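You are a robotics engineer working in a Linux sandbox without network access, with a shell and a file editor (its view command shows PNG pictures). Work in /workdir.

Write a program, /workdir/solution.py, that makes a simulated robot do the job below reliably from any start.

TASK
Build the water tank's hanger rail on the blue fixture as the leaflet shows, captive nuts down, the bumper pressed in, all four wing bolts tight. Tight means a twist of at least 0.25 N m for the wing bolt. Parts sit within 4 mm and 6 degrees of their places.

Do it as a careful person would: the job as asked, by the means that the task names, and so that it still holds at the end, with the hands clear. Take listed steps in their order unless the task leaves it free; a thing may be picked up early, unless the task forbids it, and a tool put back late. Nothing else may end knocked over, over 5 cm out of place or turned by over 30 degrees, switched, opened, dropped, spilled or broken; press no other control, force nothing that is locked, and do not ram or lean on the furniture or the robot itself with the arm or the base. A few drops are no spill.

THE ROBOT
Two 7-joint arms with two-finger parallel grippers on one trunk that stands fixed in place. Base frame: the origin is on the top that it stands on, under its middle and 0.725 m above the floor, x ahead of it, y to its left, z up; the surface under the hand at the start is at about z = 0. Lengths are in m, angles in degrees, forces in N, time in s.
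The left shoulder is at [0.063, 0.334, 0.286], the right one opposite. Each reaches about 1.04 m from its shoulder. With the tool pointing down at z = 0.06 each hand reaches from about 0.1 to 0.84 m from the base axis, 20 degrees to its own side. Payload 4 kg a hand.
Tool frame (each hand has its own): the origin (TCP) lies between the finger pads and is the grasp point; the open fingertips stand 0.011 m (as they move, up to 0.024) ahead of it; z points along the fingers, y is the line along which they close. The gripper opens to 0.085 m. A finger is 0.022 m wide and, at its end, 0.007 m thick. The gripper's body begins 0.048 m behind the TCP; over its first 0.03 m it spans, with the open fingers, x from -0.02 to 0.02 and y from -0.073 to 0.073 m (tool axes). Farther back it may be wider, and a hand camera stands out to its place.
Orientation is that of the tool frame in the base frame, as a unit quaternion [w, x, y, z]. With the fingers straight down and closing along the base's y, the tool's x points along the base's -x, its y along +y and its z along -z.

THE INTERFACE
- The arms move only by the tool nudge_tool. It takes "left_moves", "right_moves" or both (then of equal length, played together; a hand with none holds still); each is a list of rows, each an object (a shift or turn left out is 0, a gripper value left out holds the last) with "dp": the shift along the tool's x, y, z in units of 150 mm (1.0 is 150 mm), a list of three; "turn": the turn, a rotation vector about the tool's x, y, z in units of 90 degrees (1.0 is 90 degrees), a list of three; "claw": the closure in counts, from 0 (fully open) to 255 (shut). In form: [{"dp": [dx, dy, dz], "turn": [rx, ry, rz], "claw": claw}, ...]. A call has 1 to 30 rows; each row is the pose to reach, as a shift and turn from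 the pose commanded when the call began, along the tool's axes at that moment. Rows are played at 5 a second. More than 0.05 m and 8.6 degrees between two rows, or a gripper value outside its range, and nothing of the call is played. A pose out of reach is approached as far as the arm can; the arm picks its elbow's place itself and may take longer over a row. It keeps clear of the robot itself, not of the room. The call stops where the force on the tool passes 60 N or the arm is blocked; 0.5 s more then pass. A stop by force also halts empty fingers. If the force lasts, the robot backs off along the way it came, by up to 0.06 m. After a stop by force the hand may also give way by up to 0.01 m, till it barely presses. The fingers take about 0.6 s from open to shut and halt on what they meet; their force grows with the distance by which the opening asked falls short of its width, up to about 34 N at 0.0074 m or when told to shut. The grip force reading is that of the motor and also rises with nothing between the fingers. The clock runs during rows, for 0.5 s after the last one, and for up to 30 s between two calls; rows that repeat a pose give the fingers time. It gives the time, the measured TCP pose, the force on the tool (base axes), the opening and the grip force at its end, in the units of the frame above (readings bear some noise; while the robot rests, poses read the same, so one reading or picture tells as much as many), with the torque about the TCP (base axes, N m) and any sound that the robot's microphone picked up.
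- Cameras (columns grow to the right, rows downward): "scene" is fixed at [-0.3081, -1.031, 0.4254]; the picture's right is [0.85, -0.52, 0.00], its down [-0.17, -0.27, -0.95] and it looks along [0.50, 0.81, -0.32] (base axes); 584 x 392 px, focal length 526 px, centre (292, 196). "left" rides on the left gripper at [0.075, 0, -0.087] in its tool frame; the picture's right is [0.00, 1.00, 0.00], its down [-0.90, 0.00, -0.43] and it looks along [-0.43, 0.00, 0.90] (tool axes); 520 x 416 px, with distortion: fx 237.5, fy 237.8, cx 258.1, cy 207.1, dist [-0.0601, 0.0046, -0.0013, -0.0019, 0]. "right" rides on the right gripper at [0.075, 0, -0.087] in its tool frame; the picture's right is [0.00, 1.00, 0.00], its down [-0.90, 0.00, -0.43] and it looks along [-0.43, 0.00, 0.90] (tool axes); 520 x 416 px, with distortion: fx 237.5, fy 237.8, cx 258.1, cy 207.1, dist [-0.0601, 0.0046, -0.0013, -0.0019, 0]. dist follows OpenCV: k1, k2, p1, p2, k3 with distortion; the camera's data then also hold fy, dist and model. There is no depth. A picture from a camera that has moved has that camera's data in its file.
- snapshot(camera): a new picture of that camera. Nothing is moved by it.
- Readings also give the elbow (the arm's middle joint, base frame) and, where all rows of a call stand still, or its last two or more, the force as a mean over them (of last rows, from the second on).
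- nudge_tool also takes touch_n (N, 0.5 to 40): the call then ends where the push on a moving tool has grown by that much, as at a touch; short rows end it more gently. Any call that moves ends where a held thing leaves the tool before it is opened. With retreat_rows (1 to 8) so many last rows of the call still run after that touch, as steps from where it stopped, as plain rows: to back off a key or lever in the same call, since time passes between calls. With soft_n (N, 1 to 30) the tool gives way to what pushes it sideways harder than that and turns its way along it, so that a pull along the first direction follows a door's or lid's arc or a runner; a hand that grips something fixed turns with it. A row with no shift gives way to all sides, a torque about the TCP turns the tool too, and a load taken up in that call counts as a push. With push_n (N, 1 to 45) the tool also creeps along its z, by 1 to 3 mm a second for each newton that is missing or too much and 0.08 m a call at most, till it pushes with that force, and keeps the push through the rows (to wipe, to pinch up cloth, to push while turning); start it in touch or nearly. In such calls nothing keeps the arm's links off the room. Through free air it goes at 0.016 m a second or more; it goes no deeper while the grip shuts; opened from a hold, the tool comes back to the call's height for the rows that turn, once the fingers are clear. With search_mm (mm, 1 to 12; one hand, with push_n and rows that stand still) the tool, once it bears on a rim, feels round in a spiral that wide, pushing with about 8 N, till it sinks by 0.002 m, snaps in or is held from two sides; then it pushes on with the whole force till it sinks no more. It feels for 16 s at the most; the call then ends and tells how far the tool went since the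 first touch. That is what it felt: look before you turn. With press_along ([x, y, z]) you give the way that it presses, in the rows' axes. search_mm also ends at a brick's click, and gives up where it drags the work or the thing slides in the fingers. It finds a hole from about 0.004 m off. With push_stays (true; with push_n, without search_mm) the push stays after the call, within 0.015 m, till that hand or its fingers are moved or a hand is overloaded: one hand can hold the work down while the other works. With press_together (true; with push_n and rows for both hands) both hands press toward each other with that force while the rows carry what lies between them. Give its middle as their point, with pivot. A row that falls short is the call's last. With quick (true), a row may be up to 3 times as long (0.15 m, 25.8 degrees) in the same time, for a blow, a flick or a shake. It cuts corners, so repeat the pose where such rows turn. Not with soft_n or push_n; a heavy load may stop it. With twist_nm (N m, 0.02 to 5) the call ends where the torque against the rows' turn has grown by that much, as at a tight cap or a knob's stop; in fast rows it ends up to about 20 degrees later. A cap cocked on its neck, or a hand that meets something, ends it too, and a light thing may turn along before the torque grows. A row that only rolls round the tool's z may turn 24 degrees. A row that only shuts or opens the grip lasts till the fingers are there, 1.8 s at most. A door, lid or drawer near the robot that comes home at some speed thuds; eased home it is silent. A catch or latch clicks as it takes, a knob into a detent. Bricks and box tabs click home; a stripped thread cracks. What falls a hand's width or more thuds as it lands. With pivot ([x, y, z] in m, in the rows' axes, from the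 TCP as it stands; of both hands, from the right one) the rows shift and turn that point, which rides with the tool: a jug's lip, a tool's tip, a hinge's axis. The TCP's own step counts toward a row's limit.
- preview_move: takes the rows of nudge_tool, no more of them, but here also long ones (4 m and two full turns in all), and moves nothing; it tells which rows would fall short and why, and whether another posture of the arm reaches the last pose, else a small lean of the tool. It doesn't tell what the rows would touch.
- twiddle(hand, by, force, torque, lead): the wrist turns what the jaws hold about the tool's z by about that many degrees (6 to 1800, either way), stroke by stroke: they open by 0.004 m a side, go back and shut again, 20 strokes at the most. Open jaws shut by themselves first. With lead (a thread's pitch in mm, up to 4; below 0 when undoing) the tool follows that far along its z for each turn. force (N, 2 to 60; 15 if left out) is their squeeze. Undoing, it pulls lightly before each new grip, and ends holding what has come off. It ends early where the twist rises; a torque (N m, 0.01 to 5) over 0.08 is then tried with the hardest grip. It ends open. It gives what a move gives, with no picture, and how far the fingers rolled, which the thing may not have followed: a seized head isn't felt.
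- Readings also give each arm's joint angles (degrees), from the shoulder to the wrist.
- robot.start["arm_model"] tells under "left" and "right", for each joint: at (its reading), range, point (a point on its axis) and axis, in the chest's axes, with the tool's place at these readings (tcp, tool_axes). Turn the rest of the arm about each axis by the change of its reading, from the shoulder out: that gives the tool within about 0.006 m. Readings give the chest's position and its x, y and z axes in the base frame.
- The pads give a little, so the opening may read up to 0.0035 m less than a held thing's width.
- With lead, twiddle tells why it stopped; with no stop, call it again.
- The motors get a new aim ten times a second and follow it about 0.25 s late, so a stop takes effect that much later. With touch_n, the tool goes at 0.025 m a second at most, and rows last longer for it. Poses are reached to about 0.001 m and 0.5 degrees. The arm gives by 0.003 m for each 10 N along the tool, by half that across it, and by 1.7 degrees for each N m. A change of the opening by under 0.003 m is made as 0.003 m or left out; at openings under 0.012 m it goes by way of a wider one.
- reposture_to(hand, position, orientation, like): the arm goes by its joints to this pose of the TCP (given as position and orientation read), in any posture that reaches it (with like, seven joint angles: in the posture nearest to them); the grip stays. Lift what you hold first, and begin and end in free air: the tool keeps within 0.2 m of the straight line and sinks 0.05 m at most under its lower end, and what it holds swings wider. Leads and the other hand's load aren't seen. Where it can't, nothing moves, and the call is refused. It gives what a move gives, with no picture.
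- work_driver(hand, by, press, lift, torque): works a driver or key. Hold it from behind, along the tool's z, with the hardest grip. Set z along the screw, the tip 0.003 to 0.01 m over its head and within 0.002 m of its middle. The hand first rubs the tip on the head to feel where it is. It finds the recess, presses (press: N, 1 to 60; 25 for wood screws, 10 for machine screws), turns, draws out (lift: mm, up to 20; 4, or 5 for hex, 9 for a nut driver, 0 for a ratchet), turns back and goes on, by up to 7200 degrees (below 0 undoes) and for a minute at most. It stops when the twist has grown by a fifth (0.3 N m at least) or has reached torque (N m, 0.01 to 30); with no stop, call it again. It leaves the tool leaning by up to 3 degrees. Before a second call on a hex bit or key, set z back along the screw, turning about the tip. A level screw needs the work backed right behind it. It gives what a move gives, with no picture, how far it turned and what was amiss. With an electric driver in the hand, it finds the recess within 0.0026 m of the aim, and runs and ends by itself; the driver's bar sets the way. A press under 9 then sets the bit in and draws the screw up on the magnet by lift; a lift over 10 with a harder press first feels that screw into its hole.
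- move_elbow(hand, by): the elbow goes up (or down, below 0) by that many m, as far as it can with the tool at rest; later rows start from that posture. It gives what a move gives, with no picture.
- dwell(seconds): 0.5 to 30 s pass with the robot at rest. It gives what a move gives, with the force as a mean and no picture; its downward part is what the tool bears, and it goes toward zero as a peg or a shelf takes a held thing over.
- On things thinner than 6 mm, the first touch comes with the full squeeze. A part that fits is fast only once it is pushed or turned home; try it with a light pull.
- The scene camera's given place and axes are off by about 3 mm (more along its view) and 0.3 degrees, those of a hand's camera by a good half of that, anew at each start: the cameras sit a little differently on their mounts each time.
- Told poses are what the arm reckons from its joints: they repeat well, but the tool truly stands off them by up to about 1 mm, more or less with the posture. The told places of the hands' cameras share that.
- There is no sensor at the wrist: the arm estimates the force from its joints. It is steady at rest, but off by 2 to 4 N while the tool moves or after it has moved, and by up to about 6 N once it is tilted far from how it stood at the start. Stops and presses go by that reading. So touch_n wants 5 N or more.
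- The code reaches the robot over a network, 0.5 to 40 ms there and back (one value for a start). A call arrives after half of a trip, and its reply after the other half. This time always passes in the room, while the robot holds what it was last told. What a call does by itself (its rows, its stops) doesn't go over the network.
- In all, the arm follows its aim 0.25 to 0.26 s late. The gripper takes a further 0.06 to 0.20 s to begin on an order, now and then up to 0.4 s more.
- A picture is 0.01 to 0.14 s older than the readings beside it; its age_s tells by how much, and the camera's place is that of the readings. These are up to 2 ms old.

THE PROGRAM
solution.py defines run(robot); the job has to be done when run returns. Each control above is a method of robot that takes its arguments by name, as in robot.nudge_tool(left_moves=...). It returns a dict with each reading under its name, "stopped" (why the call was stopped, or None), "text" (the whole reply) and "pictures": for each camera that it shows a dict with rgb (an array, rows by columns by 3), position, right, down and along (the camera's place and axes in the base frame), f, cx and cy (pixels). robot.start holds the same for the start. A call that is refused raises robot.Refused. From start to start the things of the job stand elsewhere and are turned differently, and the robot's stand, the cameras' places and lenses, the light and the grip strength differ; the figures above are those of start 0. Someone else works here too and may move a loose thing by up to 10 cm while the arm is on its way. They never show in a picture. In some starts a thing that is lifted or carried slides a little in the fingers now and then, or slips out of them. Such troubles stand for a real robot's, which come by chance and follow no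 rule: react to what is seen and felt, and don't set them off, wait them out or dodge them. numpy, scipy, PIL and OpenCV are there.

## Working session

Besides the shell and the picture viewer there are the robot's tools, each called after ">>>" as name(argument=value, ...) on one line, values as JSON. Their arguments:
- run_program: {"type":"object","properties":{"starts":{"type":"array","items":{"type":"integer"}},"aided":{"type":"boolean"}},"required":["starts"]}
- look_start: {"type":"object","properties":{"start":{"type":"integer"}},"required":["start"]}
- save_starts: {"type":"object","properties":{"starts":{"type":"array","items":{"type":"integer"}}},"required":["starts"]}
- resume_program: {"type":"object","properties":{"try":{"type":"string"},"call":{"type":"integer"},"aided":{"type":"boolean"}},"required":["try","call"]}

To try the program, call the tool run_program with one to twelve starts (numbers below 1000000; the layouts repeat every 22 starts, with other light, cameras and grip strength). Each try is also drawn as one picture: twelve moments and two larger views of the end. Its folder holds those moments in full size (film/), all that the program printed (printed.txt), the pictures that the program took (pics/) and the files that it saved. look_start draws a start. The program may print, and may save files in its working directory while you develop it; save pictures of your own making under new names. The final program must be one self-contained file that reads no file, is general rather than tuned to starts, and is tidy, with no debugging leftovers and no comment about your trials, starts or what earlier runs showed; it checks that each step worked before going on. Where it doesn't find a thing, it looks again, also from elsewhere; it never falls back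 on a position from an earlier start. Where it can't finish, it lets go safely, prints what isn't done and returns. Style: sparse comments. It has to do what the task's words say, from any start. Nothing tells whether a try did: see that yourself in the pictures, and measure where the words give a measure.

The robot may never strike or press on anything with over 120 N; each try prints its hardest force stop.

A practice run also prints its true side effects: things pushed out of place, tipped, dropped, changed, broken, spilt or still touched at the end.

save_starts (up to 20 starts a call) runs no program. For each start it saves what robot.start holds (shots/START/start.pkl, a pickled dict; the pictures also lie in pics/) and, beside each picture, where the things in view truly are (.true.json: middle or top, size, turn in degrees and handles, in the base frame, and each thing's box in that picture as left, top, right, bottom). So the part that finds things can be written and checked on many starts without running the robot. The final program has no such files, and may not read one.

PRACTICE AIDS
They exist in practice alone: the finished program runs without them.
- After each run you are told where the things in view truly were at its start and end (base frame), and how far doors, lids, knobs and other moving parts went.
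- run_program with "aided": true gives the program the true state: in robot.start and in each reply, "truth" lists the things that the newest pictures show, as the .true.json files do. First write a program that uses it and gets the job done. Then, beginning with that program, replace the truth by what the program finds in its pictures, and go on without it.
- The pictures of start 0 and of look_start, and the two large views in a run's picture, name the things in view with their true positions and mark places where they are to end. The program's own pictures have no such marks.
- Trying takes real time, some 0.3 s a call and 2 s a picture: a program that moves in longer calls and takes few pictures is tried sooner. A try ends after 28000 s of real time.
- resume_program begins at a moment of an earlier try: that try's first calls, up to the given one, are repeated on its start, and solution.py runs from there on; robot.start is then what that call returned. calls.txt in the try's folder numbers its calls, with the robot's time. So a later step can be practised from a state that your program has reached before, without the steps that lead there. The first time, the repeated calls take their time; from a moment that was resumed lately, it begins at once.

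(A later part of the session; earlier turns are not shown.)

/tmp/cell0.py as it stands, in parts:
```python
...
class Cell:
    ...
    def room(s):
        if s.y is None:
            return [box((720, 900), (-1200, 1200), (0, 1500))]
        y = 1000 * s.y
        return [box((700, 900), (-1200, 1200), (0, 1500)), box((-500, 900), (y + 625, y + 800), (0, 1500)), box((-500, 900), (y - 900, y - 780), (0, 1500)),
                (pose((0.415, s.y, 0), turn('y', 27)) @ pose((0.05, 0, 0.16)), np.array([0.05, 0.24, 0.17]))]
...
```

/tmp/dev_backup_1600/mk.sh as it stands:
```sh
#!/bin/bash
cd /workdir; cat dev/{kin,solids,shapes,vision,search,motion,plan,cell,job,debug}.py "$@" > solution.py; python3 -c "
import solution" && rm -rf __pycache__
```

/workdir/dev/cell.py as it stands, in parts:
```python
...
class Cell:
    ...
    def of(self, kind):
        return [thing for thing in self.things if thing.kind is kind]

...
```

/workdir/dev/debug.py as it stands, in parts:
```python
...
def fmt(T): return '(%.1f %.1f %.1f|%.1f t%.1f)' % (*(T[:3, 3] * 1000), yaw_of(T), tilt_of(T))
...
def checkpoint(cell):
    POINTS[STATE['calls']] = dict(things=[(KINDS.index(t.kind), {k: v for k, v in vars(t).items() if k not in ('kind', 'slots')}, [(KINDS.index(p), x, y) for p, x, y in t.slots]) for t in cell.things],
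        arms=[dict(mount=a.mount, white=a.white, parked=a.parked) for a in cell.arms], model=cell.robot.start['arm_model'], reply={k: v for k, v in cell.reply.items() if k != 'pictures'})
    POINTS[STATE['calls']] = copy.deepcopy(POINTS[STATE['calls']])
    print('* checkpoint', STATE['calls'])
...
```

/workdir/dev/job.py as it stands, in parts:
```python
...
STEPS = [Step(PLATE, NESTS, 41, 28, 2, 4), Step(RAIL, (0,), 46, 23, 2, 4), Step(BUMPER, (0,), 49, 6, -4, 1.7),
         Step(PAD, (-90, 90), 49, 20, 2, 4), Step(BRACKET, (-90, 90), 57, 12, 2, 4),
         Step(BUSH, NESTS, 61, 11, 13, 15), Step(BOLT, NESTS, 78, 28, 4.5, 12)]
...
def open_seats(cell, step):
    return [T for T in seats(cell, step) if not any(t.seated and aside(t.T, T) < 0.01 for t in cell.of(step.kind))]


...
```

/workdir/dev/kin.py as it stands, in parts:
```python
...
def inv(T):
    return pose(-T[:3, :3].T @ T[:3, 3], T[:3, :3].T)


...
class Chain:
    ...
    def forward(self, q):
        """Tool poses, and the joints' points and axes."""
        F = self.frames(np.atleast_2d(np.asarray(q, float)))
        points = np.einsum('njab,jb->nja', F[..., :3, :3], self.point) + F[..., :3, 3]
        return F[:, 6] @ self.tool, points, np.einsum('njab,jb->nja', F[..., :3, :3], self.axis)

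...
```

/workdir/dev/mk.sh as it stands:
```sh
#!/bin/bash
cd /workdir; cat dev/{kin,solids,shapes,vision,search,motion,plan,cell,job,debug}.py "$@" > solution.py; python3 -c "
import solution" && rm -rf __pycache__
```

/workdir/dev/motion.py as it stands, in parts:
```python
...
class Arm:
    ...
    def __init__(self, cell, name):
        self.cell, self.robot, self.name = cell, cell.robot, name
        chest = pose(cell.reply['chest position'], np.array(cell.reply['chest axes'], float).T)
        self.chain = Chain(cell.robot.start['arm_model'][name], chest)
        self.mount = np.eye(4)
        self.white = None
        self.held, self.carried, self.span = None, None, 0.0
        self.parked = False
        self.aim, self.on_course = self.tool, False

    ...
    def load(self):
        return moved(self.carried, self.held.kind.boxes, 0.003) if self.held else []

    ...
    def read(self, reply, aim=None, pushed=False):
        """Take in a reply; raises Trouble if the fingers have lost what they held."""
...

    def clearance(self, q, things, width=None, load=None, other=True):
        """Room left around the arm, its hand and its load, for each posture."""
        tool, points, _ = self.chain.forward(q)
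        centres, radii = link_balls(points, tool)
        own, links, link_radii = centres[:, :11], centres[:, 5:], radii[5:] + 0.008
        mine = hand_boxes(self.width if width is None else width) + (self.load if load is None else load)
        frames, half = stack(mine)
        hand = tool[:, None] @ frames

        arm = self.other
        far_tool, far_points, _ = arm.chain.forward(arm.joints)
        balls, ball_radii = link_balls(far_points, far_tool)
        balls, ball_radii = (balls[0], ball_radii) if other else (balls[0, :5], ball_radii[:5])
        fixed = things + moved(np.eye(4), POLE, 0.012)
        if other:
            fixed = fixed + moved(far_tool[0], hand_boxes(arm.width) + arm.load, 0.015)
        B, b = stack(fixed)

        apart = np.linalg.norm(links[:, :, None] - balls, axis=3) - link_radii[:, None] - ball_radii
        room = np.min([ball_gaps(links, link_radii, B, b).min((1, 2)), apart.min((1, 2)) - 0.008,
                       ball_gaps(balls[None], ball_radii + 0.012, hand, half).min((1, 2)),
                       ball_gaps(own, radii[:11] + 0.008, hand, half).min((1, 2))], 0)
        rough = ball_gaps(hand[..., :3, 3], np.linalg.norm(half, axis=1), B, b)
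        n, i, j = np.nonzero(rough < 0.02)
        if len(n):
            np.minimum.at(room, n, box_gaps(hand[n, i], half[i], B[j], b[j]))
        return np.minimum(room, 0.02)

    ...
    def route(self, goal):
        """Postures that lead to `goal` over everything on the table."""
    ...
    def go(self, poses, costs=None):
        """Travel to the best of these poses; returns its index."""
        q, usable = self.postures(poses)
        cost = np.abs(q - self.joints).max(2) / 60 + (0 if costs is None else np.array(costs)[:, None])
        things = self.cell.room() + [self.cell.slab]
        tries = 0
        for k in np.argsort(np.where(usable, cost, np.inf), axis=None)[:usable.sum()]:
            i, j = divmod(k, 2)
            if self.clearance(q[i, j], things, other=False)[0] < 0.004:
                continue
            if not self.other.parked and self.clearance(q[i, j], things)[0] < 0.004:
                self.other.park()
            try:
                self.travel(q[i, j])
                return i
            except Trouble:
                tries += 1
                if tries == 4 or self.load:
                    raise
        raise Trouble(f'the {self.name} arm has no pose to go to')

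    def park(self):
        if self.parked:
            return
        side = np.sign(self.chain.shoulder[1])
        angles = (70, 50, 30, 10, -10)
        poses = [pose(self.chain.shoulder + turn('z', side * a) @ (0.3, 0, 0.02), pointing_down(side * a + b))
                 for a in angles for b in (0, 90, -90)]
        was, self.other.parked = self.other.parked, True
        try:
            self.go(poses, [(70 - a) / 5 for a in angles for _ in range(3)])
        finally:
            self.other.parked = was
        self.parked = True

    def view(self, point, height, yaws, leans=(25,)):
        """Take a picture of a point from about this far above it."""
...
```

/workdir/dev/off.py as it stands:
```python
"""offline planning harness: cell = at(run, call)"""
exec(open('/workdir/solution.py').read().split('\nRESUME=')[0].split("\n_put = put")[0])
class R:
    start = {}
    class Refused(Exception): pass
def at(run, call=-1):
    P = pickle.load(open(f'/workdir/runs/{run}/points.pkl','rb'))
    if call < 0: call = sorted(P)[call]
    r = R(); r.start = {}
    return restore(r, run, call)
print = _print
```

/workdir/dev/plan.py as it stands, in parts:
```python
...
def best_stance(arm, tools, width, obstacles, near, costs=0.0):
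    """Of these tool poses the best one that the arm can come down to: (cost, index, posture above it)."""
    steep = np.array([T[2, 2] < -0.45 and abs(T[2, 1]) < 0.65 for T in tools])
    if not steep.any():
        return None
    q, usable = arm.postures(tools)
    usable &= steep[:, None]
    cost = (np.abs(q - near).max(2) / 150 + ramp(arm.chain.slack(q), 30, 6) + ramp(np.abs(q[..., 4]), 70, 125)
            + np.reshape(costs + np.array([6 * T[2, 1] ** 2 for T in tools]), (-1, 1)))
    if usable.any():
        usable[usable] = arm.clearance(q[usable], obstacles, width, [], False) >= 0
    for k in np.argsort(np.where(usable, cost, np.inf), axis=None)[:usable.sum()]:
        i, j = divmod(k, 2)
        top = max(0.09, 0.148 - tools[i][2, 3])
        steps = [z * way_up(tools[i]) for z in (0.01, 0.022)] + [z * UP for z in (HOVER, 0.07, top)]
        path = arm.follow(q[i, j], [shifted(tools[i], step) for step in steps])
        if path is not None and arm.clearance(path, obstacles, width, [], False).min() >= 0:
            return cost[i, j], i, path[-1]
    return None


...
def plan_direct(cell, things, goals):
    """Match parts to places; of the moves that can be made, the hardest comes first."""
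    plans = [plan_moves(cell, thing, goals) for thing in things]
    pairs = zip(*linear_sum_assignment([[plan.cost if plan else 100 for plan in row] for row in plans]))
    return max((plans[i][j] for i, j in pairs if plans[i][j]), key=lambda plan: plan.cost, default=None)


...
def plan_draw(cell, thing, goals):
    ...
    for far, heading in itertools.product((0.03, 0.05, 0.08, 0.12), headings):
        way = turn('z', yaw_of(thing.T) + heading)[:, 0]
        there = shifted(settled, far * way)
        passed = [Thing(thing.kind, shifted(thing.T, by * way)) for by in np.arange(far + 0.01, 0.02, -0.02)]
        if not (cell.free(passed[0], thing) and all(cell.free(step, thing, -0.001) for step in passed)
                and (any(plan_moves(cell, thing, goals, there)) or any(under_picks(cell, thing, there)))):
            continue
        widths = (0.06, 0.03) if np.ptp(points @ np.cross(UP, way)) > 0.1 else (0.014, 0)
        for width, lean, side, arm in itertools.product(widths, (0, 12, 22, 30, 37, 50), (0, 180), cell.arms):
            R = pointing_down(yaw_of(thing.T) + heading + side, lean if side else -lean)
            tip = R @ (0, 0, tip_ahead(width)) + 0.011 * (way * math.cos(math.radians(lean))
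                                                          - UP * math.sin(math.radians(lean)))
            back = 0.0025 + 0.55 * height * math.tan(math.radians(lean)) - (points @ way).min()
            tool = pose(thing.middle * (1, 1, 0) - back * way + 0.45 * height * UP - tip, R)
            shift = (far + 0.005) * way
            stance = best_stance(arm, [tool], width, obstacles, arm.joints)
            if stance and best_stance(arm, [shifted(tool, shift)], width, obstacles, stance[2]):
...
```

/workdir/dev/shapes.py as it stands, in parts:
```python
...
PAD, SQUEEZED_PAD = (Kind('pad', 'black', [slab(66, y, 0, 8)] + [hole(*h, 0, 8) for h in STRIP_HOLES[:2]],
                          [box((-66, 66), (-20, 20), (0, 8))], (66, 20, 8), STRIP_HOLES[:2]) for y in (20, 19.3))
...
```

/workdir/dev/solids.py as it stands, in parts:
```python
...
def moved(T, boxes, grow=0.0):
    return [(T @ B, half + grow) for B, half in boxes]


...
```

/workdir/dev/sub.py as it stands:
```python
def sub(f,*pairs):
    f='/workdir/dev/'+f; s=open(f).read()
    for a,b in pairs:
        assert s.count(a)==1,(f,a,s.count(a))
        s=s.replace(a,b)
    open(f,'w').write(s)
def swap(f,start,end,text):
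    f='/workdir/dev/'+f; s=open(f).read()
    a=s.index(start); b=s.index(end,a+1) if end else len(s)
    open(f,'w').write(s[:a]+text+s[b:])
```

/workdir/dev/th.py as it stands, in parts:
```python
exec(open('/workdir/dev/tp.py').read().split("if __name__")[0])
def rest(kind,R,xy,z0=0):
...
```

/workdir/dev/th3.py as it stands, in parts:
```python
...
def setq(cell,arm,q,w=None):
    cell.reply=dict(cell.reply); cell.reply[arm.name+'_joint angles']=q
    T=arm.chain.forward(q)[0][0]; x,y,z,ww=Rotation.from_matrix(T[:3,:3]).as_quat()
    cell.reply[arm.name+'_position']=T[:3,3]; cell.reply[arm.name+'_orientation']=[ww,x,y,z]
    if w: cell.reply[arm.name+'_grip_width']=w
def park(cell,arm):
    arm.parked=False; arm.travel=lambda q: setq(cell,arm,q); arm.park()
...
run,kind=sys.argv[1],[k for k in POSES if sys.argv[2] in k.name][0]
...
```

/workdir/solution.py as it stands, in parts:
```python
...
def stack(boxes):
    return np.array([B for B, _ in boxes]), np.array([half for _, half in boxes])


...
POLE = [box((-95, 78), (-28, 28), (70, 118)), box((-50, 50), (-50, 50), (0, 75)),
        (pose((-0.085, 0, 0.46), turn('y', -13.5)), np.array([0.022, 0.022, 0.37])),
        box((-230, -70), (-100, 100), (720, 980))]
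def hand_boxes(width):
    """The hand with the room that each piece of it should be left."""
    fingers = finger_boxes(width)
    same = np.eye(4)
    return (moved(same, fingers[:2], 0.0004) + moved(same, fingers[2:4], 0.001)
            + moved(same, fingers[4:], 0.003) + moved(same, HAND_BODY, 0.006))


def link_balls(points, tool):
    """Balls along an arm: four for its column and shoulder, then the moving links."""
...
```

```bash
cd /workdir; cat > /tmp/t1.py <<'E'
exec(open('/workdir/dev/th3.py').read().split('rng=np')[0])
P=sorted(pickle.load(open('/workdir/runs/044_start117/points.pkl','rb'))); c=max(p for p in P if p<178)
cell = at('044_start117', c)
for t in cell.things[:5]: print(t.kind.name, fmt(t.T))
L,R=cell.arms
park(cell,L); print(fmt(L.tool))
step=STEPS[3]
plan=plan_direct(cell,cell.of(PAD),open_seats(cell,step)); print(plan.arm.name,plan.lean,plan.start.round(),plan.end.round())
setq(cell,R,plan.start,0.0384); R.held,R.carried=plan.thing,inv(plan.hold)
r=R.route(plan.end)
for v in r: print('     ',v.round(),fmt(R.chain.forward(v)[0][0]))
walls=cell.room()
a,b=plan.start,plan.end
t=np.linspace(0,1,12)[:,None]
for th in (walls,[cell.slab],[],moved(np.eye(4),walls,0.025)): print(R.clearance(a+t*(b-a),th).round(3))
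E
python3 /tmp/t1.py
```

```text
fixture (210.3 214.7 0.0|90.0 t0.0)
carton (569.2 -209.0 0.0|95.1 t0.0)
carton (566.9 624.5 0.0|88.0 t0.0)
leaflet (455.3 145.7 0.0|-89.6 t0.0)
rack (117.2 531.7 0.0|90.0 t0.0)
(162.6 612.0 305.7|160.0 t180.0)
right 37 [ 59.  67.   3.  34. -27.  49.  41.] [  81.   35.   14.   99.  116.  -22. -106.]
      [ 59.  67.   3.  34. -27.  49.  41.] (432.2 448.4 148.0|87.5 t143.0)
      [ 59.  65.   6.  21. -25.  63.  35.] (432.2 448.3 238.0|87.5 t143.0)
      [  89.   29.   28.   93.  131.  -34. -124.] (210.3 298.5 255.4|90.0 t143.0)
      [  81.   35.   14.   99.  116.  -22. -106.] (210.3 298.5 165.4|90.0 t143.0)
[0.02  0.012 0.015 0.01  0.02  0.02  0.02  0.02  0.02  0.02  0.02  0.02 ]
[0.014 0.004 0.013 0.02  0.02  0.02  0.02  0.02  0.02  0.02  0.02  0.02 ]
[0.02 0.02 0.02 0.02 0.02 0.02 0.02 0.02 0.02 0.02 0.02 0.02]
[ 0.005 -0.016 -0.017 -0.02  -0.011  0.011  0.02   0.02   0.02   0.02
  0.02   0.02 ]
```

```bash
cd /workdir; grep -n "clearance(" dev/*.py | grep -v "^dev/t\|^dev/base\|^dev/xbase" | cut -c1-190; cat > /tmp/e.py <<'E'
exec(open('/workdir/dev/sub.py').read())
sub('motion.py', ('''    def clearance(self, q, things, width=None, load=None, other=True):
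        """Room left around the arm, its hand and its load, for each posture."""
''','''    def clearance(self, q, things, width=None, load=None, alone=False):
        """Room left around the arm, its hand and its load, for each posture; `alone` takes the other arm as parked."""
'''),
('''        far_tool, far_points, _ = arm.chain.forward(arm.joints)
        balls, ball_radii = link_balls(far_points, far_tool)
        balls, ball_radii = (balls[0], ball_radii) if other else (balls[0, :5], ball_radii[:5])
        fixed = things + moved(np.eye(4), POLE, 0.012)
        if other:
            fixed = fixed + moved(far_tool[0], hand_boxes(arm.width) + arm.load, 0.015)
        B, b = stack(fixed)
''','''        far_tool, far_points, _ = arm.chain.forward(arm.rest if alone else arm.joints)
        (balls,), ball_radii = link_balls(far_points, far_tool)
        B, b = stack(things + moved(np.eye(4), POLE, 0.012) + moved(far_tool[0], hand_boxes(arm.width) + arm.load, 0.015))
'''),
('''        self.parked = False
        self.aim,''','''        self.parked, self.rest = False, np.zeros(7)
        self.aim,'''),
('''things, other=False)[0]''','''things, alone=True)[0]'''),
('''        self.parked = True

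''','''        self.parked, self.rest = True, self.joints

'''))
s=open('/workdir/dev/plan.py').read()
s=s.replace(", [], False)", ", [], alone=True)")
open('/workdir/dev/plan.py','w').write(s)
sub('debug.py',("parked=a.parked)","parked=a.parked, rest=a.rest)"))
E
python3 /tmp/e.py; dev/mk.sh; grep -n "alone" solution.py | cut -c1-170
```

```text
dev/flip.py:18:            if tilt_of(tools[i] @ inv(pick.hold)) > least and arm.clearance(q[i, j], obstacles, 0.06, [])[0] > 0.012:
dev/motion.py:139:    def clearance(self, q, things, width=None, load=None, other=True):
dev/motion.py:185:        if self.clearance(goal, [])[0] < -0.012:
dev/motion.py:191:            rooms = (self.clearance(a + t[:, None] * (b - a), things)
dev/motion.py:215:        vias = vias[self.clearance(vias, moved(np.eye(4), walls, 0.025) + [self.cell.slab]) > 0.012]
dev/motion.py:269:            if self.clearance(q[i, j], things, other=False)[0] < 0.004:
dev/motion.py:271:            if not self.other.parked and self.clearance(q[i, j], things)[0] < 0.004:
dev/plan.py:93:        usable[usable] = arm.clearance(q[usable], obstacles, width, [], False) >= 0
dev/plan.py:99:        if path is not None and arm.clearance(path, obstacles, width, [], False).min() >= 0:
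dev/plan.py:178:            if tries == 8 or arm.clearance(q[i, j], cell.room() + [cell.slab], pick.grip.wide, load)[0] < 0.015:
dev/plan.py:233:                if (not best or score > best[0]) and arm.clearance(q[:, j], obstacles, SWEEP, [], False).min() > -0.002:
950:    def clearance(self, q, things, width=None, load=None, alone=False):
951:        """Room left around the arm, its hand and its load, for each posture; `alone` takes the other arm as parked."""
960:        far_tool, far_points, _ = arm.chain.forward(arm.rest if alone else arm.joints)
1076:            if self.clearance(q[i, j], things, alone=True)[0] < 0.004:
1209:        usable[usable] = arm.clearance(q[usable], obstacles, width, [], alone=True) >= 0
1215:        if path is not None and arm.clearance(path, obstacles, width, [], alone=True).min() >= 0:
1349:                if (not best or score > best[0]) and arm.clearance(q[:, j], obstacles, SWEEP, [], alone=True).min() > -0.002:
```

```bash
cd /workdir; cat dev/tp.py; ls shots | tr '\n' ' '
```

```text
import pickle, json, sys, time, os
os.environ['OMP_NUM_THREADS']='1'
exec(''.join(open(f'/workdir/dev/{n}.py').read() for n in ('kin','solids','shapes','vision','search','motion','plan','cell','job')))
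class R: pass
def fake(n):
    r=R(); r.start=pickle.load(open(f'/workdir/shots/{n}/start.pkl','rb'))
    s=Cell(r)
    th={}
    for c in ['scene','right','left']:
        for t in json.load(open(f'/workdir/shots/{n}/pics/000_{c}.true.json'))['things']: th[(t['name'],tuple(t['centre']))]=t
    th=list(th.values())
    y=0.215 if [t for t in th if 'rail' in t['name']][0]['centre'][1]>0 else -0.185
    s.fixture=Thing(FIXTURE,flat(0.21,y,0,90))
    s.things=[s.fixture,Thing(CARTONS[0],flat(0.566,y-0.423,0,-85)),Thing(CARTONS[1],flat(0.565,y+0.41,0,-92)),Thing(LEAFLET,flat(0.46,y-0.03,0,-90))]
    for kind in (PLATE,RAIL,BUMPER,PAD,BRACKET,BUSH,BOLT):
        for t in th:
            if kind.name in t['name']: s.things.append(Thing(kind,flat(*t['centre'][:2],kind.rest,t['yaw'])))
    b=[t.T for t in s.things if t.kind is BUSH]
    if len(b)==4:
        s.things.append(Thing(BOARD,flat(*np.mean(b,0)[:2,3],0,yaw_of(b[0]))@pose((0,0.031,0))))
        s.things[-1].slots=[(part, x, y) for part, y in ((BUSH, -31), (BOLT, 31)) for x in SLOTS]
    b=[t.T for t in s.things if t.kind is PLATE]
    if len(b)>=3:
        loc=np.array([apply(inv(b[0]),T[:3,3]) for T in b]); c=(loc.max(0)+loc.min(0))/2
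        s.things.append(Thing(RACK,b[0]@pose(c-[0,0,0.025])))
        s.things[-1].slots=[(PLATE, x, y) for x in (-45, 45) for y in (-40, 40)]
    return s
def one(n):
    c=fake(n) if isinstance(n,int) else real(n); t0=time.time(); o='%s %s'%(n,'A' if c.fixture.T[1,3]<0 else 'B')
    for st in STEPS:
        kind=st.kind; o+=' '+kind.name.split()[-1][:3]+':'
        goals=[c.fixture.T@pose((x/1000,0,st.height/1000)) for x in st.places]
        while goals and [t for t in c.of(kind) if not t.seated]:
            loose=[t for t in c.of(kind) if not t.seated]
            p=d=plan_direct(c,loose,goals)
            for t in loose: p=p or plan_relay(c,t,goals)
            if p:
                o+='%s%s%d%s,'%('' if d else 'RELAY',p.arm.name[0],p.lean,'' if p.grip is GRIPS[kind][0] else '@%d'%(p.grip.along*1000 or p.grip.width*1000))
                p.thing.T=p.goal; p.thing.seated=p is d
                if d: goals=[g for g in goals if gap(g,p.goal)[0]>0.01]
                continue
            for t in loose: p=p or (not c.slots(kind) and plan_draw(c,t,goals))
            if p:
                o+='DRAW%s%d/%d,'%(p.arm.name[0],180-tilt_of(p.tool),np.linalg.norm(p.shift)*1000); p.thing.T=shifted(p.thing.T,p.shift*0.87); continue
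            o+='FAIL,'; break
    o+=' tight:'+','.join((lambda p:'%s%d'%(p[0].name[0],p[1]) if p else 'FAIL')(plan_strokes(c,b)) for b in c.of(BOLT) if b.seated)
    return o+' %.0fs'%(time.time()-t0)
def real(run):
    import glob
    P=pickle.load(open(glob.glob(f'/workdir/runs/{run}/points.pkl')[0],'rb')); P=P[min(P)]
    KINDS = [FIXTURE, RACK, BOARD, BLOCK, *CARTONS, LEAFLET, PLATE, RAIL, BUMPER, PAD, BRACKET, BUSH, BOLT]
    r=R(); r.start={**P['reply'],'arm_model':P['model']}; cell=Cell(r)
    for k, d, slots in P['things']:
        t = Thing(KINDS[k], d['T']); vars(t).update(d); cell.things.append(t); t.slots = [(KINDS[p], x, y) for p, x, y in slots]
    cell.fixture=cell.of(FIXTURE)[0]
    return cell
if __name__=='__main__':
    from multiprocessing import Pool
    for o in Pool().imap(one,[int(a) if a.isdigit() else a for a in sys.argv[1:]]): print(o,flush=True)
0 1 10 11 12 13 14 15 16 17 18 19 2 20 21 3 4 5 6 7 8 9 
```

```bash
cd /workdir; python3 - <<'E'
s=open('/workdir/dev/tp.py').read()
s=s.replace("""t0=time.time(); o='%s""","""t0=time.time(); parkall(c); o='%s""")
s=s.replace("def one(n):","""def setq(cell,arm,q):
    cell.reply=dict(cell.reply); cell.reply[arm.name+'_joint angles']=q
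    T=arm.chain.forward(q)[0][0]; x,y,z,ww=Rotation.from_matrix(T[:3,:3]).as_quat()
    cell.reply[arm.name+'_position']=T[:3,3]; cell.reply[arm.name+'_orientation']=[ww,x,y,z]
def parkall(c):
    for arm in c.arms:
        arm.parked=False; arm.travel=lambda q,arm=arm: setq(c,arm,q); arm.park()
def one(n):""")
open('/workdir/dev/tp.py','w').write(s)
E
timeout 560 python3 dev/tp.py $(seq 0 21) | cut -c1-260
```

```text
0 A pla:r-12,l-12,r0, rai:l0, bum: pad:l0,l0, bra:r-22,r0, bus:r-30,r-22,r-12,r-12, bol:r-22,l22,r-12,r0, tight:l75,l75,l15,l15 12s
1 B pla:l-30,l-12,l0, rai:r0, bum: pad:l-30@-25,l-12, bra:r0,r0, bus:l-12,r12,l0,r0, bol:r-12,l0,r0,r0, tight:r165,r90,r120,r165 17s
2 B pla:l-37,l-30,l-12,l-12, rai:r0, bum: pad:r30,l-12, bra:r0,r0, bus:l-12,r-12,l0,r0, bol:r-12,r0,r0, tight:r90,r165,r165 20s
3 A pla:l-22,l0,l-12,r0, rai:l0, bum: pad:l-22@25,l0, bra:r-22,r-12, bus:r-30,r-22,r-12,r-12, bol:r-22,r-12,r-12, tight:l75,l15,l15 13s
4 B pla:l-37,l-30,l-12,l0, rai:r0, bum: pad:l-37,l12, bra:r0,r0, bus:l-12,r-12,l0,r0, bol:r-12,r0,r0, tight:r90,r165,r165 19s
5 A pla:l-22,l-12,r0,l0, rai:l0, bum: pad:l0,DRAWl30/34,l0, bra:r0,RELAYr0,r-22, bus:r-30,r-22,r-12,r0, bol:r-12,l12,r-12, tight:l75,l15,l15 12s
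6 B pla:l-12, rai:r0, bum:r0, pad:l-37,l-12, bra:r0,r0, bus:r-12,l0,r12,r0, bol:r-12,l0,r0,r0, tight:r90,r165,r120,r165 16s
7 B pla:l-37,l-30,l-12,l0, rai:r0, bum: pad:l-37,l-12, bra:r0,r0, bus:r12,l-12,l0,r0, bol:r-12,l0,r0, tight:r90,r165,r165 21s
8 A pla:l-22,l-12,l0,l-12, rai:l0, bum: pad:l-12,l0, bra:r-22,r0, bus:r-30,r-22,r-12,r-12, bol:l22,r-12,r-12, tight:l75,l15,l15 16s
9 B pla:l-37,l-30,l-12,l0, rai:r0, bum: pad:l-37,l-12, bra:r0,r0, bus:l-12,r-12,r12,l0, bol:r0,l0,r0, tight:r165,r90,r165 20s
10 A pla:l-12,r-12,l0,r0, rai:l0, bum: pad:l12,l0, bra:r-22,r0, bus:r-37,r-22,r-12,r-12, bol:r-30,r-22,r-12, tight:l75,l75,l15 14s
11 A pla:l-12,r0,l0,l-12, rai:l0, bum: pad:l0,DRAWr50/34,l0, bra:r-22,r0, bus:r-22,l22,r-12,r-12, bol:r-12,r-12,r0, tight:l15,l75,l15 19s
12 B pla:l-37,l-30,l-12,l0, rai:r0, bum: pad:l-37,l-12, bra:r0,r0, bus:r-12,r12,l0,r0, bol:r-12,r0,r0, tight:r90,r165,r165 18s
13 A pla:l-22,l-12,l-12,l0, rai:l0, bum: pad:l0,l0, bra:r-22,r0, bus:r-30,r-22,r-12,r0, bol:r-30,r-22,r-12, tight:l75,l75,l15 12s
14 B pla:l-30,l-12,l0, rai:r0, bum: pad:l-12,DRAWl21/35,l-37, bra:r0,r0, bus:l-12,r12,l0,r0, bol:r-12,l0,r0,r0, tight:r90,r165,r120,r165 26s
15 A pla:r30,l-22,l-12, rai:l0, bum: pad:l0,l0, bra:r-22,r0, bus:r-30,r-22,r-12,r0, bol:r-30,r-22,r-12,r0, tight:l75,l75,l15,l15 14s
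16 B pla:l-37,l-30,l-12,l0, rai:r0, bum: pad:l-37,l-12, bra:r0,r0, bus:l-12,r-12,l0,r12, bol:r-12,r0,r0, tight:r90,r165,r165 21s
17 A pla:l-12,r-12,r0,l-12, rai:l0, bum: pad:l0,l0, bra:r-22,r0, bus:r-30,r-22,r-12,r0, bol:r-22,r-12,r-12, tight:l75,l15,l15 12s
18 B pla:l-37,l-30,l-12,l-12, rai:r0, bum: pad:l-37,l-12, bra:r0,r0, bus:l-12,r-12,l0,r0, bol:l0,r-12,r0, tight:r90,r165,r165 19s
19 A pla:l-12,r0,l0,RELAYl12@58,l0, rai:l0, bum: pad:l-30,l0, bra:r-22,r0, bus:r-30,r-22,r-12,r0, bol:r-22,r-12,r-12, tight:l75,l15,l15 15s
20 A pla:l-22,l-12,r0,l0, rai:l0, bum: pad:l0,DRAWl12/34,l0, bra:r-22,r0, bus:l22,r-22,r-12,r0, bol:l22,r-12,r0, tight:l75,l15,l15 15s
21 B pla:l-37,l-30,l-12,l0, rai:r0, bum: pad:l-37,l-12, bra:r0,r0, bus:l-12,r-12,r12,l0, bol:l0,r-12,r0, tight:r90,r165,r165 20s
```

```bash
cd /workdir; sed -i 's/(0, 12, 22, 30, 37, 50), (0, 180)/(0, 12, 22, 30, 37), (0, 180)/' dev/plan.py; dev/mk.sh; timeout 560 python3 dev/tp.py 11 | cut -c1-260; nproc
```

```text
11 A pla:l-12,r0,l0,l-12, rai:l0, bum: pad:l0,DRAWl30/34,l0, bra:r-22,r0, bus:r-22,l22,r-12,r-12, bol:r-12,r-12,r0, tight:l15,l75,l15 13s
2
```

>>> run_program(starts=[121,122,124,129,130,137], aided=true)

```text
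start 121: the program ran to its end; ended at 3042 s after 1244 calls; force stops 0; side effects: none; picture: runs/046_start121/film.png
truly, at the start (base frame, m): welded anchor plate middle [0.136, 0.169, 0.021], turned -67.0 degrees; welded anchor plate middle [0.171, 0.086, 0.021], turned -67.0 degrees; welded anchor plate middle [0.209, 0.2, 0.021], turned -67.0 degrees; welded anchor plate middle [0.245, 0.118, 0.021], turned -67.0 degrees; channel rail middle [0.345, -0.151, 0.009], turned -91.0 degrees; rubber pad middle [0.347, 0.122, 0.004], turned -87.0 degrees; strap bracket middle [0.341, -0.441, 0.017], turned -92.0 degrees; rubber pad middle [0.441, 0.151, 0.004], turned -88.0 degrees; strap bracket middle [0.411, -0.501, 0.017], turned -94.0 degrees; flanged bush middle [0.164, -0.455, 0.03], turned -128.0 degrees; flanged bush middle [0.131, -0.497, 0.03], turned -128.0 degrees; flanged bush middle [0.097, -0.54, 0.03], turned -128.0 degrees; flanged bush middle [0.064, -0.582, 0.03], turned -128.0 degrees; wing bolt middle [0.213, -0.493, 0.036], turned -128.0 degrees; wing bolt middle [0.18, -0.535, 0.036], turned -128.0 degrees; wing bolt middle [0.146, -0.578, 0.036], turned -128.0 degrees
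truly, at the end (base frame, m): channel rail middle [0.21, -0.186, 0.04], turned -90.0 degrees; rubber pad middle [0.209, -0.096, 0.053], turned -90.0 degrees; strap bracket middle [0.209, -0.275, 0.074], turned -90.0 degrees; rubber pad middle [0.209, -0.275, 0.053], turned -90.0 degrees; strap bracket middle [0.209, -0.095, 0.074], turned -90.0 degrees; flanged bush middle [0.21, -0.32, 0.06], turned -135.0 degrees; flanged bush middle [0.21, -0.23, 0.06], turned -69.0 degrees; flanged bush middle [0.21, -0.14, 0.06], turned -76.0 degrees; wing bolt middle [0.21, -0.32, 0.064], turned -62.0 degrees; wing bolt middle [0.211, -0.23, 0.064], turned -7.0 degrees; wing bolt middle [0.21, -0.14, 0.064], turned -52.0 degrees; rubber bumper middle [0.21, -0.186, 0.054], turned 72.0 degrees; parts board middle [0.138, -0.537, 0.015], turned -128.0 degrees; carton of tank straps middle [0.565, 0.225, 0.05], turned -92.0 degrees; parts board middle [0.33, -0.657, 0.008], turned -78.0 degrees; parts board middle [0.19, 0.143, 0.012], turned -67.0 degrees
Stopped: too many tries with a wing bolt

start 122: the program ran to its end; ended at 2626 s after 1096 calls; force stops 0; side effects: none; picture: runs/046_start122/film.png
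truly, at the start (base frame, m): welded anchor plate middle [0.059, 0.57, 0.021], turned -57.0 degrees; welded anchor plate middle [0.108, 0.494, 0.021], turned -57.0 degrees; welded anchor plate middle [0.127, 0.613, 0.021], turned -57.0 degrees; channel rail middle [0.345, 0.247, 0.009], turned -98.0 degrees; rubber pad middle [0.275, 0.579, 0.004], turned -107.0 degrees; strap bracket middle [0.342, -0.105, 0.017], turned -86.0 degrees; rubber pad middle [0.397, 0.568, 0.004], turned -110.0 degrees; strap bracket middle [0.407, -0.103, 0.017], turned -90.0 degrees; flanged bush middle [0.21, -0.061, 0.03], turned -101.0 degrees; flanged bush middle [0.201, -0.114, 0.03], turned -101.0 degrees; flanged bush middle [0.191, -0.167, 0.03], turned -101.0 degrees; flanged bush middle [0.181, -0.22, 0.03], turned -101.0 degrees; wing bolt middle [0.271, -0.072, 0.036], turned -101.0 degrees; wing bolt middle [0.261, -0.125, 0.036], turned -101.0 degrees; wing bolt middle [0.252, -0.178, 0.036], turned -101.0 degrees; wing bolt middle [0.242, -0.232, 0.036], turned -101.0 degrees
truly, at the end (base frame, m): channel rail middle [0.21, 0.215, 0.04], turned 90.0 degrees; rubber pad middle [0.21, 0.305, 0.053], turned 92.0 degrees; strap bracket middle [0.21, 0.305, 0.074], turned 91.0 degrees; rubber pad middle [0.21, 0.125, 0.053], turned 90.0 degrees; strap bracket middle [0.21, 0.125, 0.074], turned -90.0 degrees; flanged bush middle [0.209, 0.17, 0.06], turned -75.0 degrees; flanged bush middle [0.21, 0.26, 0.06], turned -178.0 degrees; flanged bush middle [0.209, 0.35, 0.06], turned 166.0 degrees; flanged bush middle [0.21, 0.08, 0.06], turned -138.0 degrees; wing bolt middle [0.21, 0.26, 0.064], turned -136.0 degrees; wing bolt middle [0.21, 0.17, 0.064], turned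 -78.0 degrees; wing bolt middle [0.209, 0.35, 0.064], turned 104.0 degrees; wing bolt middle [0.209, 0.08, 0.064], turned 171.0 degrees; rubber bumper middle [0.21, 0.215, 0.054], turned -88.0 degrees; parts board middle [0.117, 0.553, 0.012], turned -57.0 degrees; parts board middle [0.393, -0.236, 0.008], turned -89.0 degrees
The hanger rail is built and its bolts are tight.

start 124: the program ran to its end; ended at 3094 s after 1130 calls; force stops 0; side effects: th bush2 on the floor; picture: runs/046_start124/film.png
truly, at the start (base frame, m): welded anchor plate middle [0.093, 0.611, 0.021], turned -91.0 degrees; welded anchor plate middle [0.092, 0.521, 0.021], turned -91.0 degrees; channel rail middle [0.357, 0.207, 0.009], turned -87.0 degrees; rubber pad middle [0.286, 0.561, 0.004], turned -66.0 degrees; strap bracket middle [0.286, -0.05, 0.017], turned -77.0 degrees; rubber pad middle [0.432, 0.518, 0.004], turned -76.0 degrees; strap bracket middle [0.405, -0.111, 0.017], turned -96.0 degrees; flanged bush middle [0.144, -0.031, 0.03], turned -94.0 degrees; flanged bush middle [0.14, -0.085, 0.03], turned -94.0 degrees; flanged bush middle [0.136, -0.139, 0.03], turned -94.0 degrees; flanged bush middle [0.132, -0.193, 0.03], turned -94.0 degrees; wing bolt middle [0.206, -0.036, 0.036], turned -94.0 degrees; wing bolt middle [0.202, -0.09, 0.036], turned -94.0 degrees; wing bolt middle [0.198, -0.144, 0.036], turned -94.0 degrees; wing bolt middle [0.194, -0.197, 0.036], turned -94.0 degrees; rubber bumper middle [0.35, -0.229, 0.021], turned -52.0 degrees
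truly, at the end (base frame, m): channel rail middle [0.21, 0.215, 0.04], turned -90.0 degrees; rubber pad middle [0.21, 0.125, 0.053], turned 90.0 degrees; strap bracket middle [0.21, 0.125, 0.074], turned -90.0 degrees; rubber pad middle [0.21, 0.305, 0.053], turned 92.0 degrees; strap bracket middle [0.21, 0.305, 0.074], turned 92.0 degrees; flanged bush middle [0.211, 0.17, 0.06], turned -133.0 degrees; flanged bush middle [0.211, 0.26, 0.06], turned -133.0 degrees; flanged bush middle [0.21, 0.08, 0.06], turned -14.0 degrees; wing bolt middle [0.21, 0.26, 0.064], turned -152.0 degrees; wing bolt middle [0.21, 0.17, 0.064], turned -138.0 degrees; wing bolt middle [0.201, 0.484, 0.013], turned -98.0 degrees; wing bolt middle [0.209, 0.08, 0.064], turned -164.0 degrees; rubber bumper middle [0.21, 0.215, 0.054], turned 52.0 degrees; parts board middle [0.132, 0.566, 0.012], turned -91.0 degrees; parts board middle [0.35, -0.23, 0.008], turned -52.0 degrees; carton of hose clips middle [0.565, -0.205, 0.055], turned -85.0 degrees
Stopped: there is no way to handle a wing bolt

start 129: the program ran to its end; ended at 2046 s after 934 calls; force stops 0; side effects: none; picture: runs/046_start129/film.png
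truly, at the start (base frame, m): welded anchor plate middle [0.12, 0.148, 0.021], turned -70.0 degrees; welded anchor plate middle [0.151, 0.063, 0.021], turned -70.0 degrees; welded anchor plate middle [0.195, 0.175, 0.021], turned -70.0 degrees; welded anchor plate middle [0.226, 0.091, 0.021], turned -70.0 degrees; channel rail middle [0.328, -0.198, 0.009], turned -89.0 degrees; rubber pad middle [0.333, 0.094, 0.004], turned -87.0 degrees; strap bracket middle [0.274, -0.46, 0.017], turned -73.0 degrees; rubber pad middle [0.416, 0.126, 0.004], turned -97.0 degrees; strap bracket middle [0.356, -0.496, 0.017], turned -85.0 degrees; flanged bush middle [0.1, -0.458, 0.03], turned -78.0 degrees; flanged bush middle [0.111, -0.511, 0.03], turned -78.0 degrees; flanged bush middle [0.123, -0.564, 0.03], turned -78.0 degrees; flanged bush middle [0.134, -0.616, 0.03], turned -78.0 degrees; wing bolt middle [0.16, -0.445, 0.036], turned -78.0 degrees; wing bolt middle [0.172, -0.498, 0.036], turned -78.0 degrees; wing bolt middle [0.183, -0.551, 0.036], turned -78.0 degrees
truly, at the end (base frame, m): channel rail middle [0.21, -0.185, 0.04], turned -90.0 degrees; rubber pad middle [0.21, -0.275, 0.053], turned -90.0 degrees; strap bracket middle [0.21, -0.275, 0.074], turned -90.0 degrees; rubber pad middle [0.21, -0.095, 0.053], turned -92.0 degrees; strap bracket middle [0.21, -0.095, 0.074], turned 89.0 degrees; flanged bush middle [0.21, -0.321, 0.06], turned -45.0 degrees; flanged bush middle [0.21, -0.23, 0.06], turned -13.0 degrees; flanged bush middle [0.209, -0.14, 0.06], turned -16.0 degrees; wing bolt middle [0.211, -0.321, 0.064], turned -47.0 degrees; wing bolt middle [0.21, -0.231, 0.064], turned -18.0 degrees; wing bolt middle [0.209, -0.14, 0.064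], turned -59.0 degrees; wing bolt middle [0.21, -0.05, 0.064], turned 129.0 degrees; rubber bumper middle [0.21, -0.185, 0.054], turned 113.0 degrees; parts board middle [0.146, -0.531, 0.015], turned -78.0 degrees; carton of tank straps middle [0.565, 0.225, 0.05], turned -92.0 degrees; parts board middle [0.312, -0.66, 0.008], turned -67.0 degrees
The hanger rail is built and its bolts are tight.

start 130: the program ran to its end; ended at 1939 s after 923 calls; force stops 0; side effects: none; picture: runs/046_start130/film.png
truly, at the start (base frame, m): welded anchor plate middle [0.129, 0.139, 0.021], turned -70.0 degrees; welded anchor plate middle [0.16, 0.055, 0.021], turned -70.0 degrees; welded anchor plate middle [0.204, 0.167, 0.021], turned -70.0 degrees; welded anchor plate middle [0.235, 0.083, 0.021], turned -70.0 degrees; channel rail middle [0.343, -0.14, 0.009], turned -87.0 degrees; rubber pad middle [0.33, 0.118, 0.004], turned -94.0 degrees; strap bracket middle [0.296, -0.493, 0.017], turned -93.0 degrees; rubber pad middle [0.419, 0.156, 0.004], turned -89.0 degrees; strap bracket middle [0.432, -0.508, 0.017], turned -85.0 degrees; flanged bush middle [0.166, -0.434, 0.03], turned -94.0 degrees; flanged bush middle [0.162, -0.488, 0.03], turned -94.0 degrees; flanged bush middle [0.158, -0.542, 0.03], turned -94.0 degrees; flanged bush middle [0.154, -0.596, 0.03], turned -94.0 degrees; wing bolt middle [0.228, -0.439, 0.036], turned -94.0 degrees; wing bolt middle [0.224, -0.493, 0.036], turned -94.0 degrees; wing bolt middle [0.22, -0.547, 0.036], turned -94.0 degrees
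truly, at the end (base frame, m): channel rail middle [0.21, -0.185, 0.04], turned -90.0 degrees; rubber pad middle [0.21, -0.095, 0.053], turned -89.0 degrees; strap bracket middle [0.209, -0.275, 0.074], turned -90.0 degrees; rubber pad middle [0.209, -0.274, 0.053], turned -90.0 degrees; strap bracket middle [0.21, -0.095, 0.074], turned -89.0 degrees; flanged bush middle [0.21, -0.32, 0.06], turned -135.0 degrees; flanged bush middle [0.21, -0.23, 0.06], turned -18.0 degrees; flanged bush middle [0.211, -0.14, 0.06], turned -53.0 degrees; wing bolt middle [0.21, -0.321, 0.064], turned -144.0 degrees; wing bolt middle [0.21, -0.23, 0.064], turned -26.0 degrees; wing bolt middle [0.211, -0.05, 0.064], turned -42.0 degrees; wing bolt middle [0.211, -0.141, 0.064], turned -57.0 degrees; rubber bumper middle [0.21, -0.185, 0.054], turned 78.0 degrees; parts board middle [0.19, -0.518, 0.015], turned -94.0 degrees; parts board middle [0.244, -0.67, 0.008], turned -117.0 degrees; carton of tank straps middle [0.565, 0.225, 0.05], turned -92.0 degrees
The hanger rail is built and its bolts are tight.

start 137: the program ran to its end; ended at 1744 s after 839 calls; force stops 0; side effects: none; picture: runs/046_start137/film.png
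truly, at the start (base frame, m): welded anchor plate middle [0.14, 0.171, 0.021], turned -85.0 degrees; welded anchor plate middle [0.147, 0.081, 0.021], turned -85.0 degrees; welded anchor plate middle [0.219, 0.177, 0.021], turned -85.0 degrees; welded anchor plate middle [0.226, 0.087, 0.021], turned -85.0 degrees; channel rail middle [0.314, -0.168, 0.009], turned -85.0 degrees; rubber pad middle [0.328, 0.1, 0.004], turned -92.0 degrees; strap bracket middle [0.338, -0.482, 0.017], turned -92.0 degrees; rubber pad middle [0.44, 0.152, 0.004], turned -88.0 degrees; strap bracket middle [0.417, -0.499, 0.017], turned -109.0 degrees; flanged bush middle [0.139, -0.437, 0.03], turned -78.0 degrees; flanged bush middle [0.15, -0.49, 0.03], turned -78.0 degrees; flanged bush middle [0.161, -0.543, 0.03], turned -78.0 degrees; flanged bush middle [0.172, -0.596, 0.03], turned -78.0 degrees; wing bolt middle [0.2, -0.425, 0.036], turned -78.0 degrees; wing bolt middle [0.211, -0.478, 0.036], turned -78.0 degrees; wing bolt middle [0.222, -0.531, 0.036], turned -78.0 degrees
truly, at the end (base frame, m): channel rail middle [0.21, -0.185, 0.04], turned -90.0 degrees; rubber pad middle [0.21, -0.096, 0.053], turned -89.0 degrees; strap bracket middle [0.21, -0.275, 0.074], turned -90.0 degrees; rubber pad middle [0.209, -0.275, 0.053], turned -91.0 degrees; strap bracket middle [0.211, -0.095, 0.074], turned -90.0 degrees; flanged bush middle [0.209, -0.32, 0.06], turned -25.0 degrees; flanged bush middle [0.21, -0.23, 0.06], turned -60.0 degrees; flanged bush middle [0.21, -0.141, 0.06], turned -16.0 degrees; wing bolt middle [0.209, -0.321, 0.064], turned -132.0 degrees; wing bolt middle [0.21, -0.141, 0.064], turned -49.0 degrees; wing bolt middle [0.21, -0.23, 0.064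], turned 1.0 degrees; wing bolt middle [0.211, -0.051, 0.064], turned 15.0 degrees; rubber bumper middle [0.21, -0.185, 0.054], turned 67.0 degrees; parts board middle [0.185, -0.511, 0.015], turned -78.0 degrees; parts board middle [0.306, -0.627, 0.008], turned -113.0 degrees; carton of tank straps middle [0.565, 0.225, 0.05], turned -92.0 degrees
The hanger rail is built and its bolts are tight.
```

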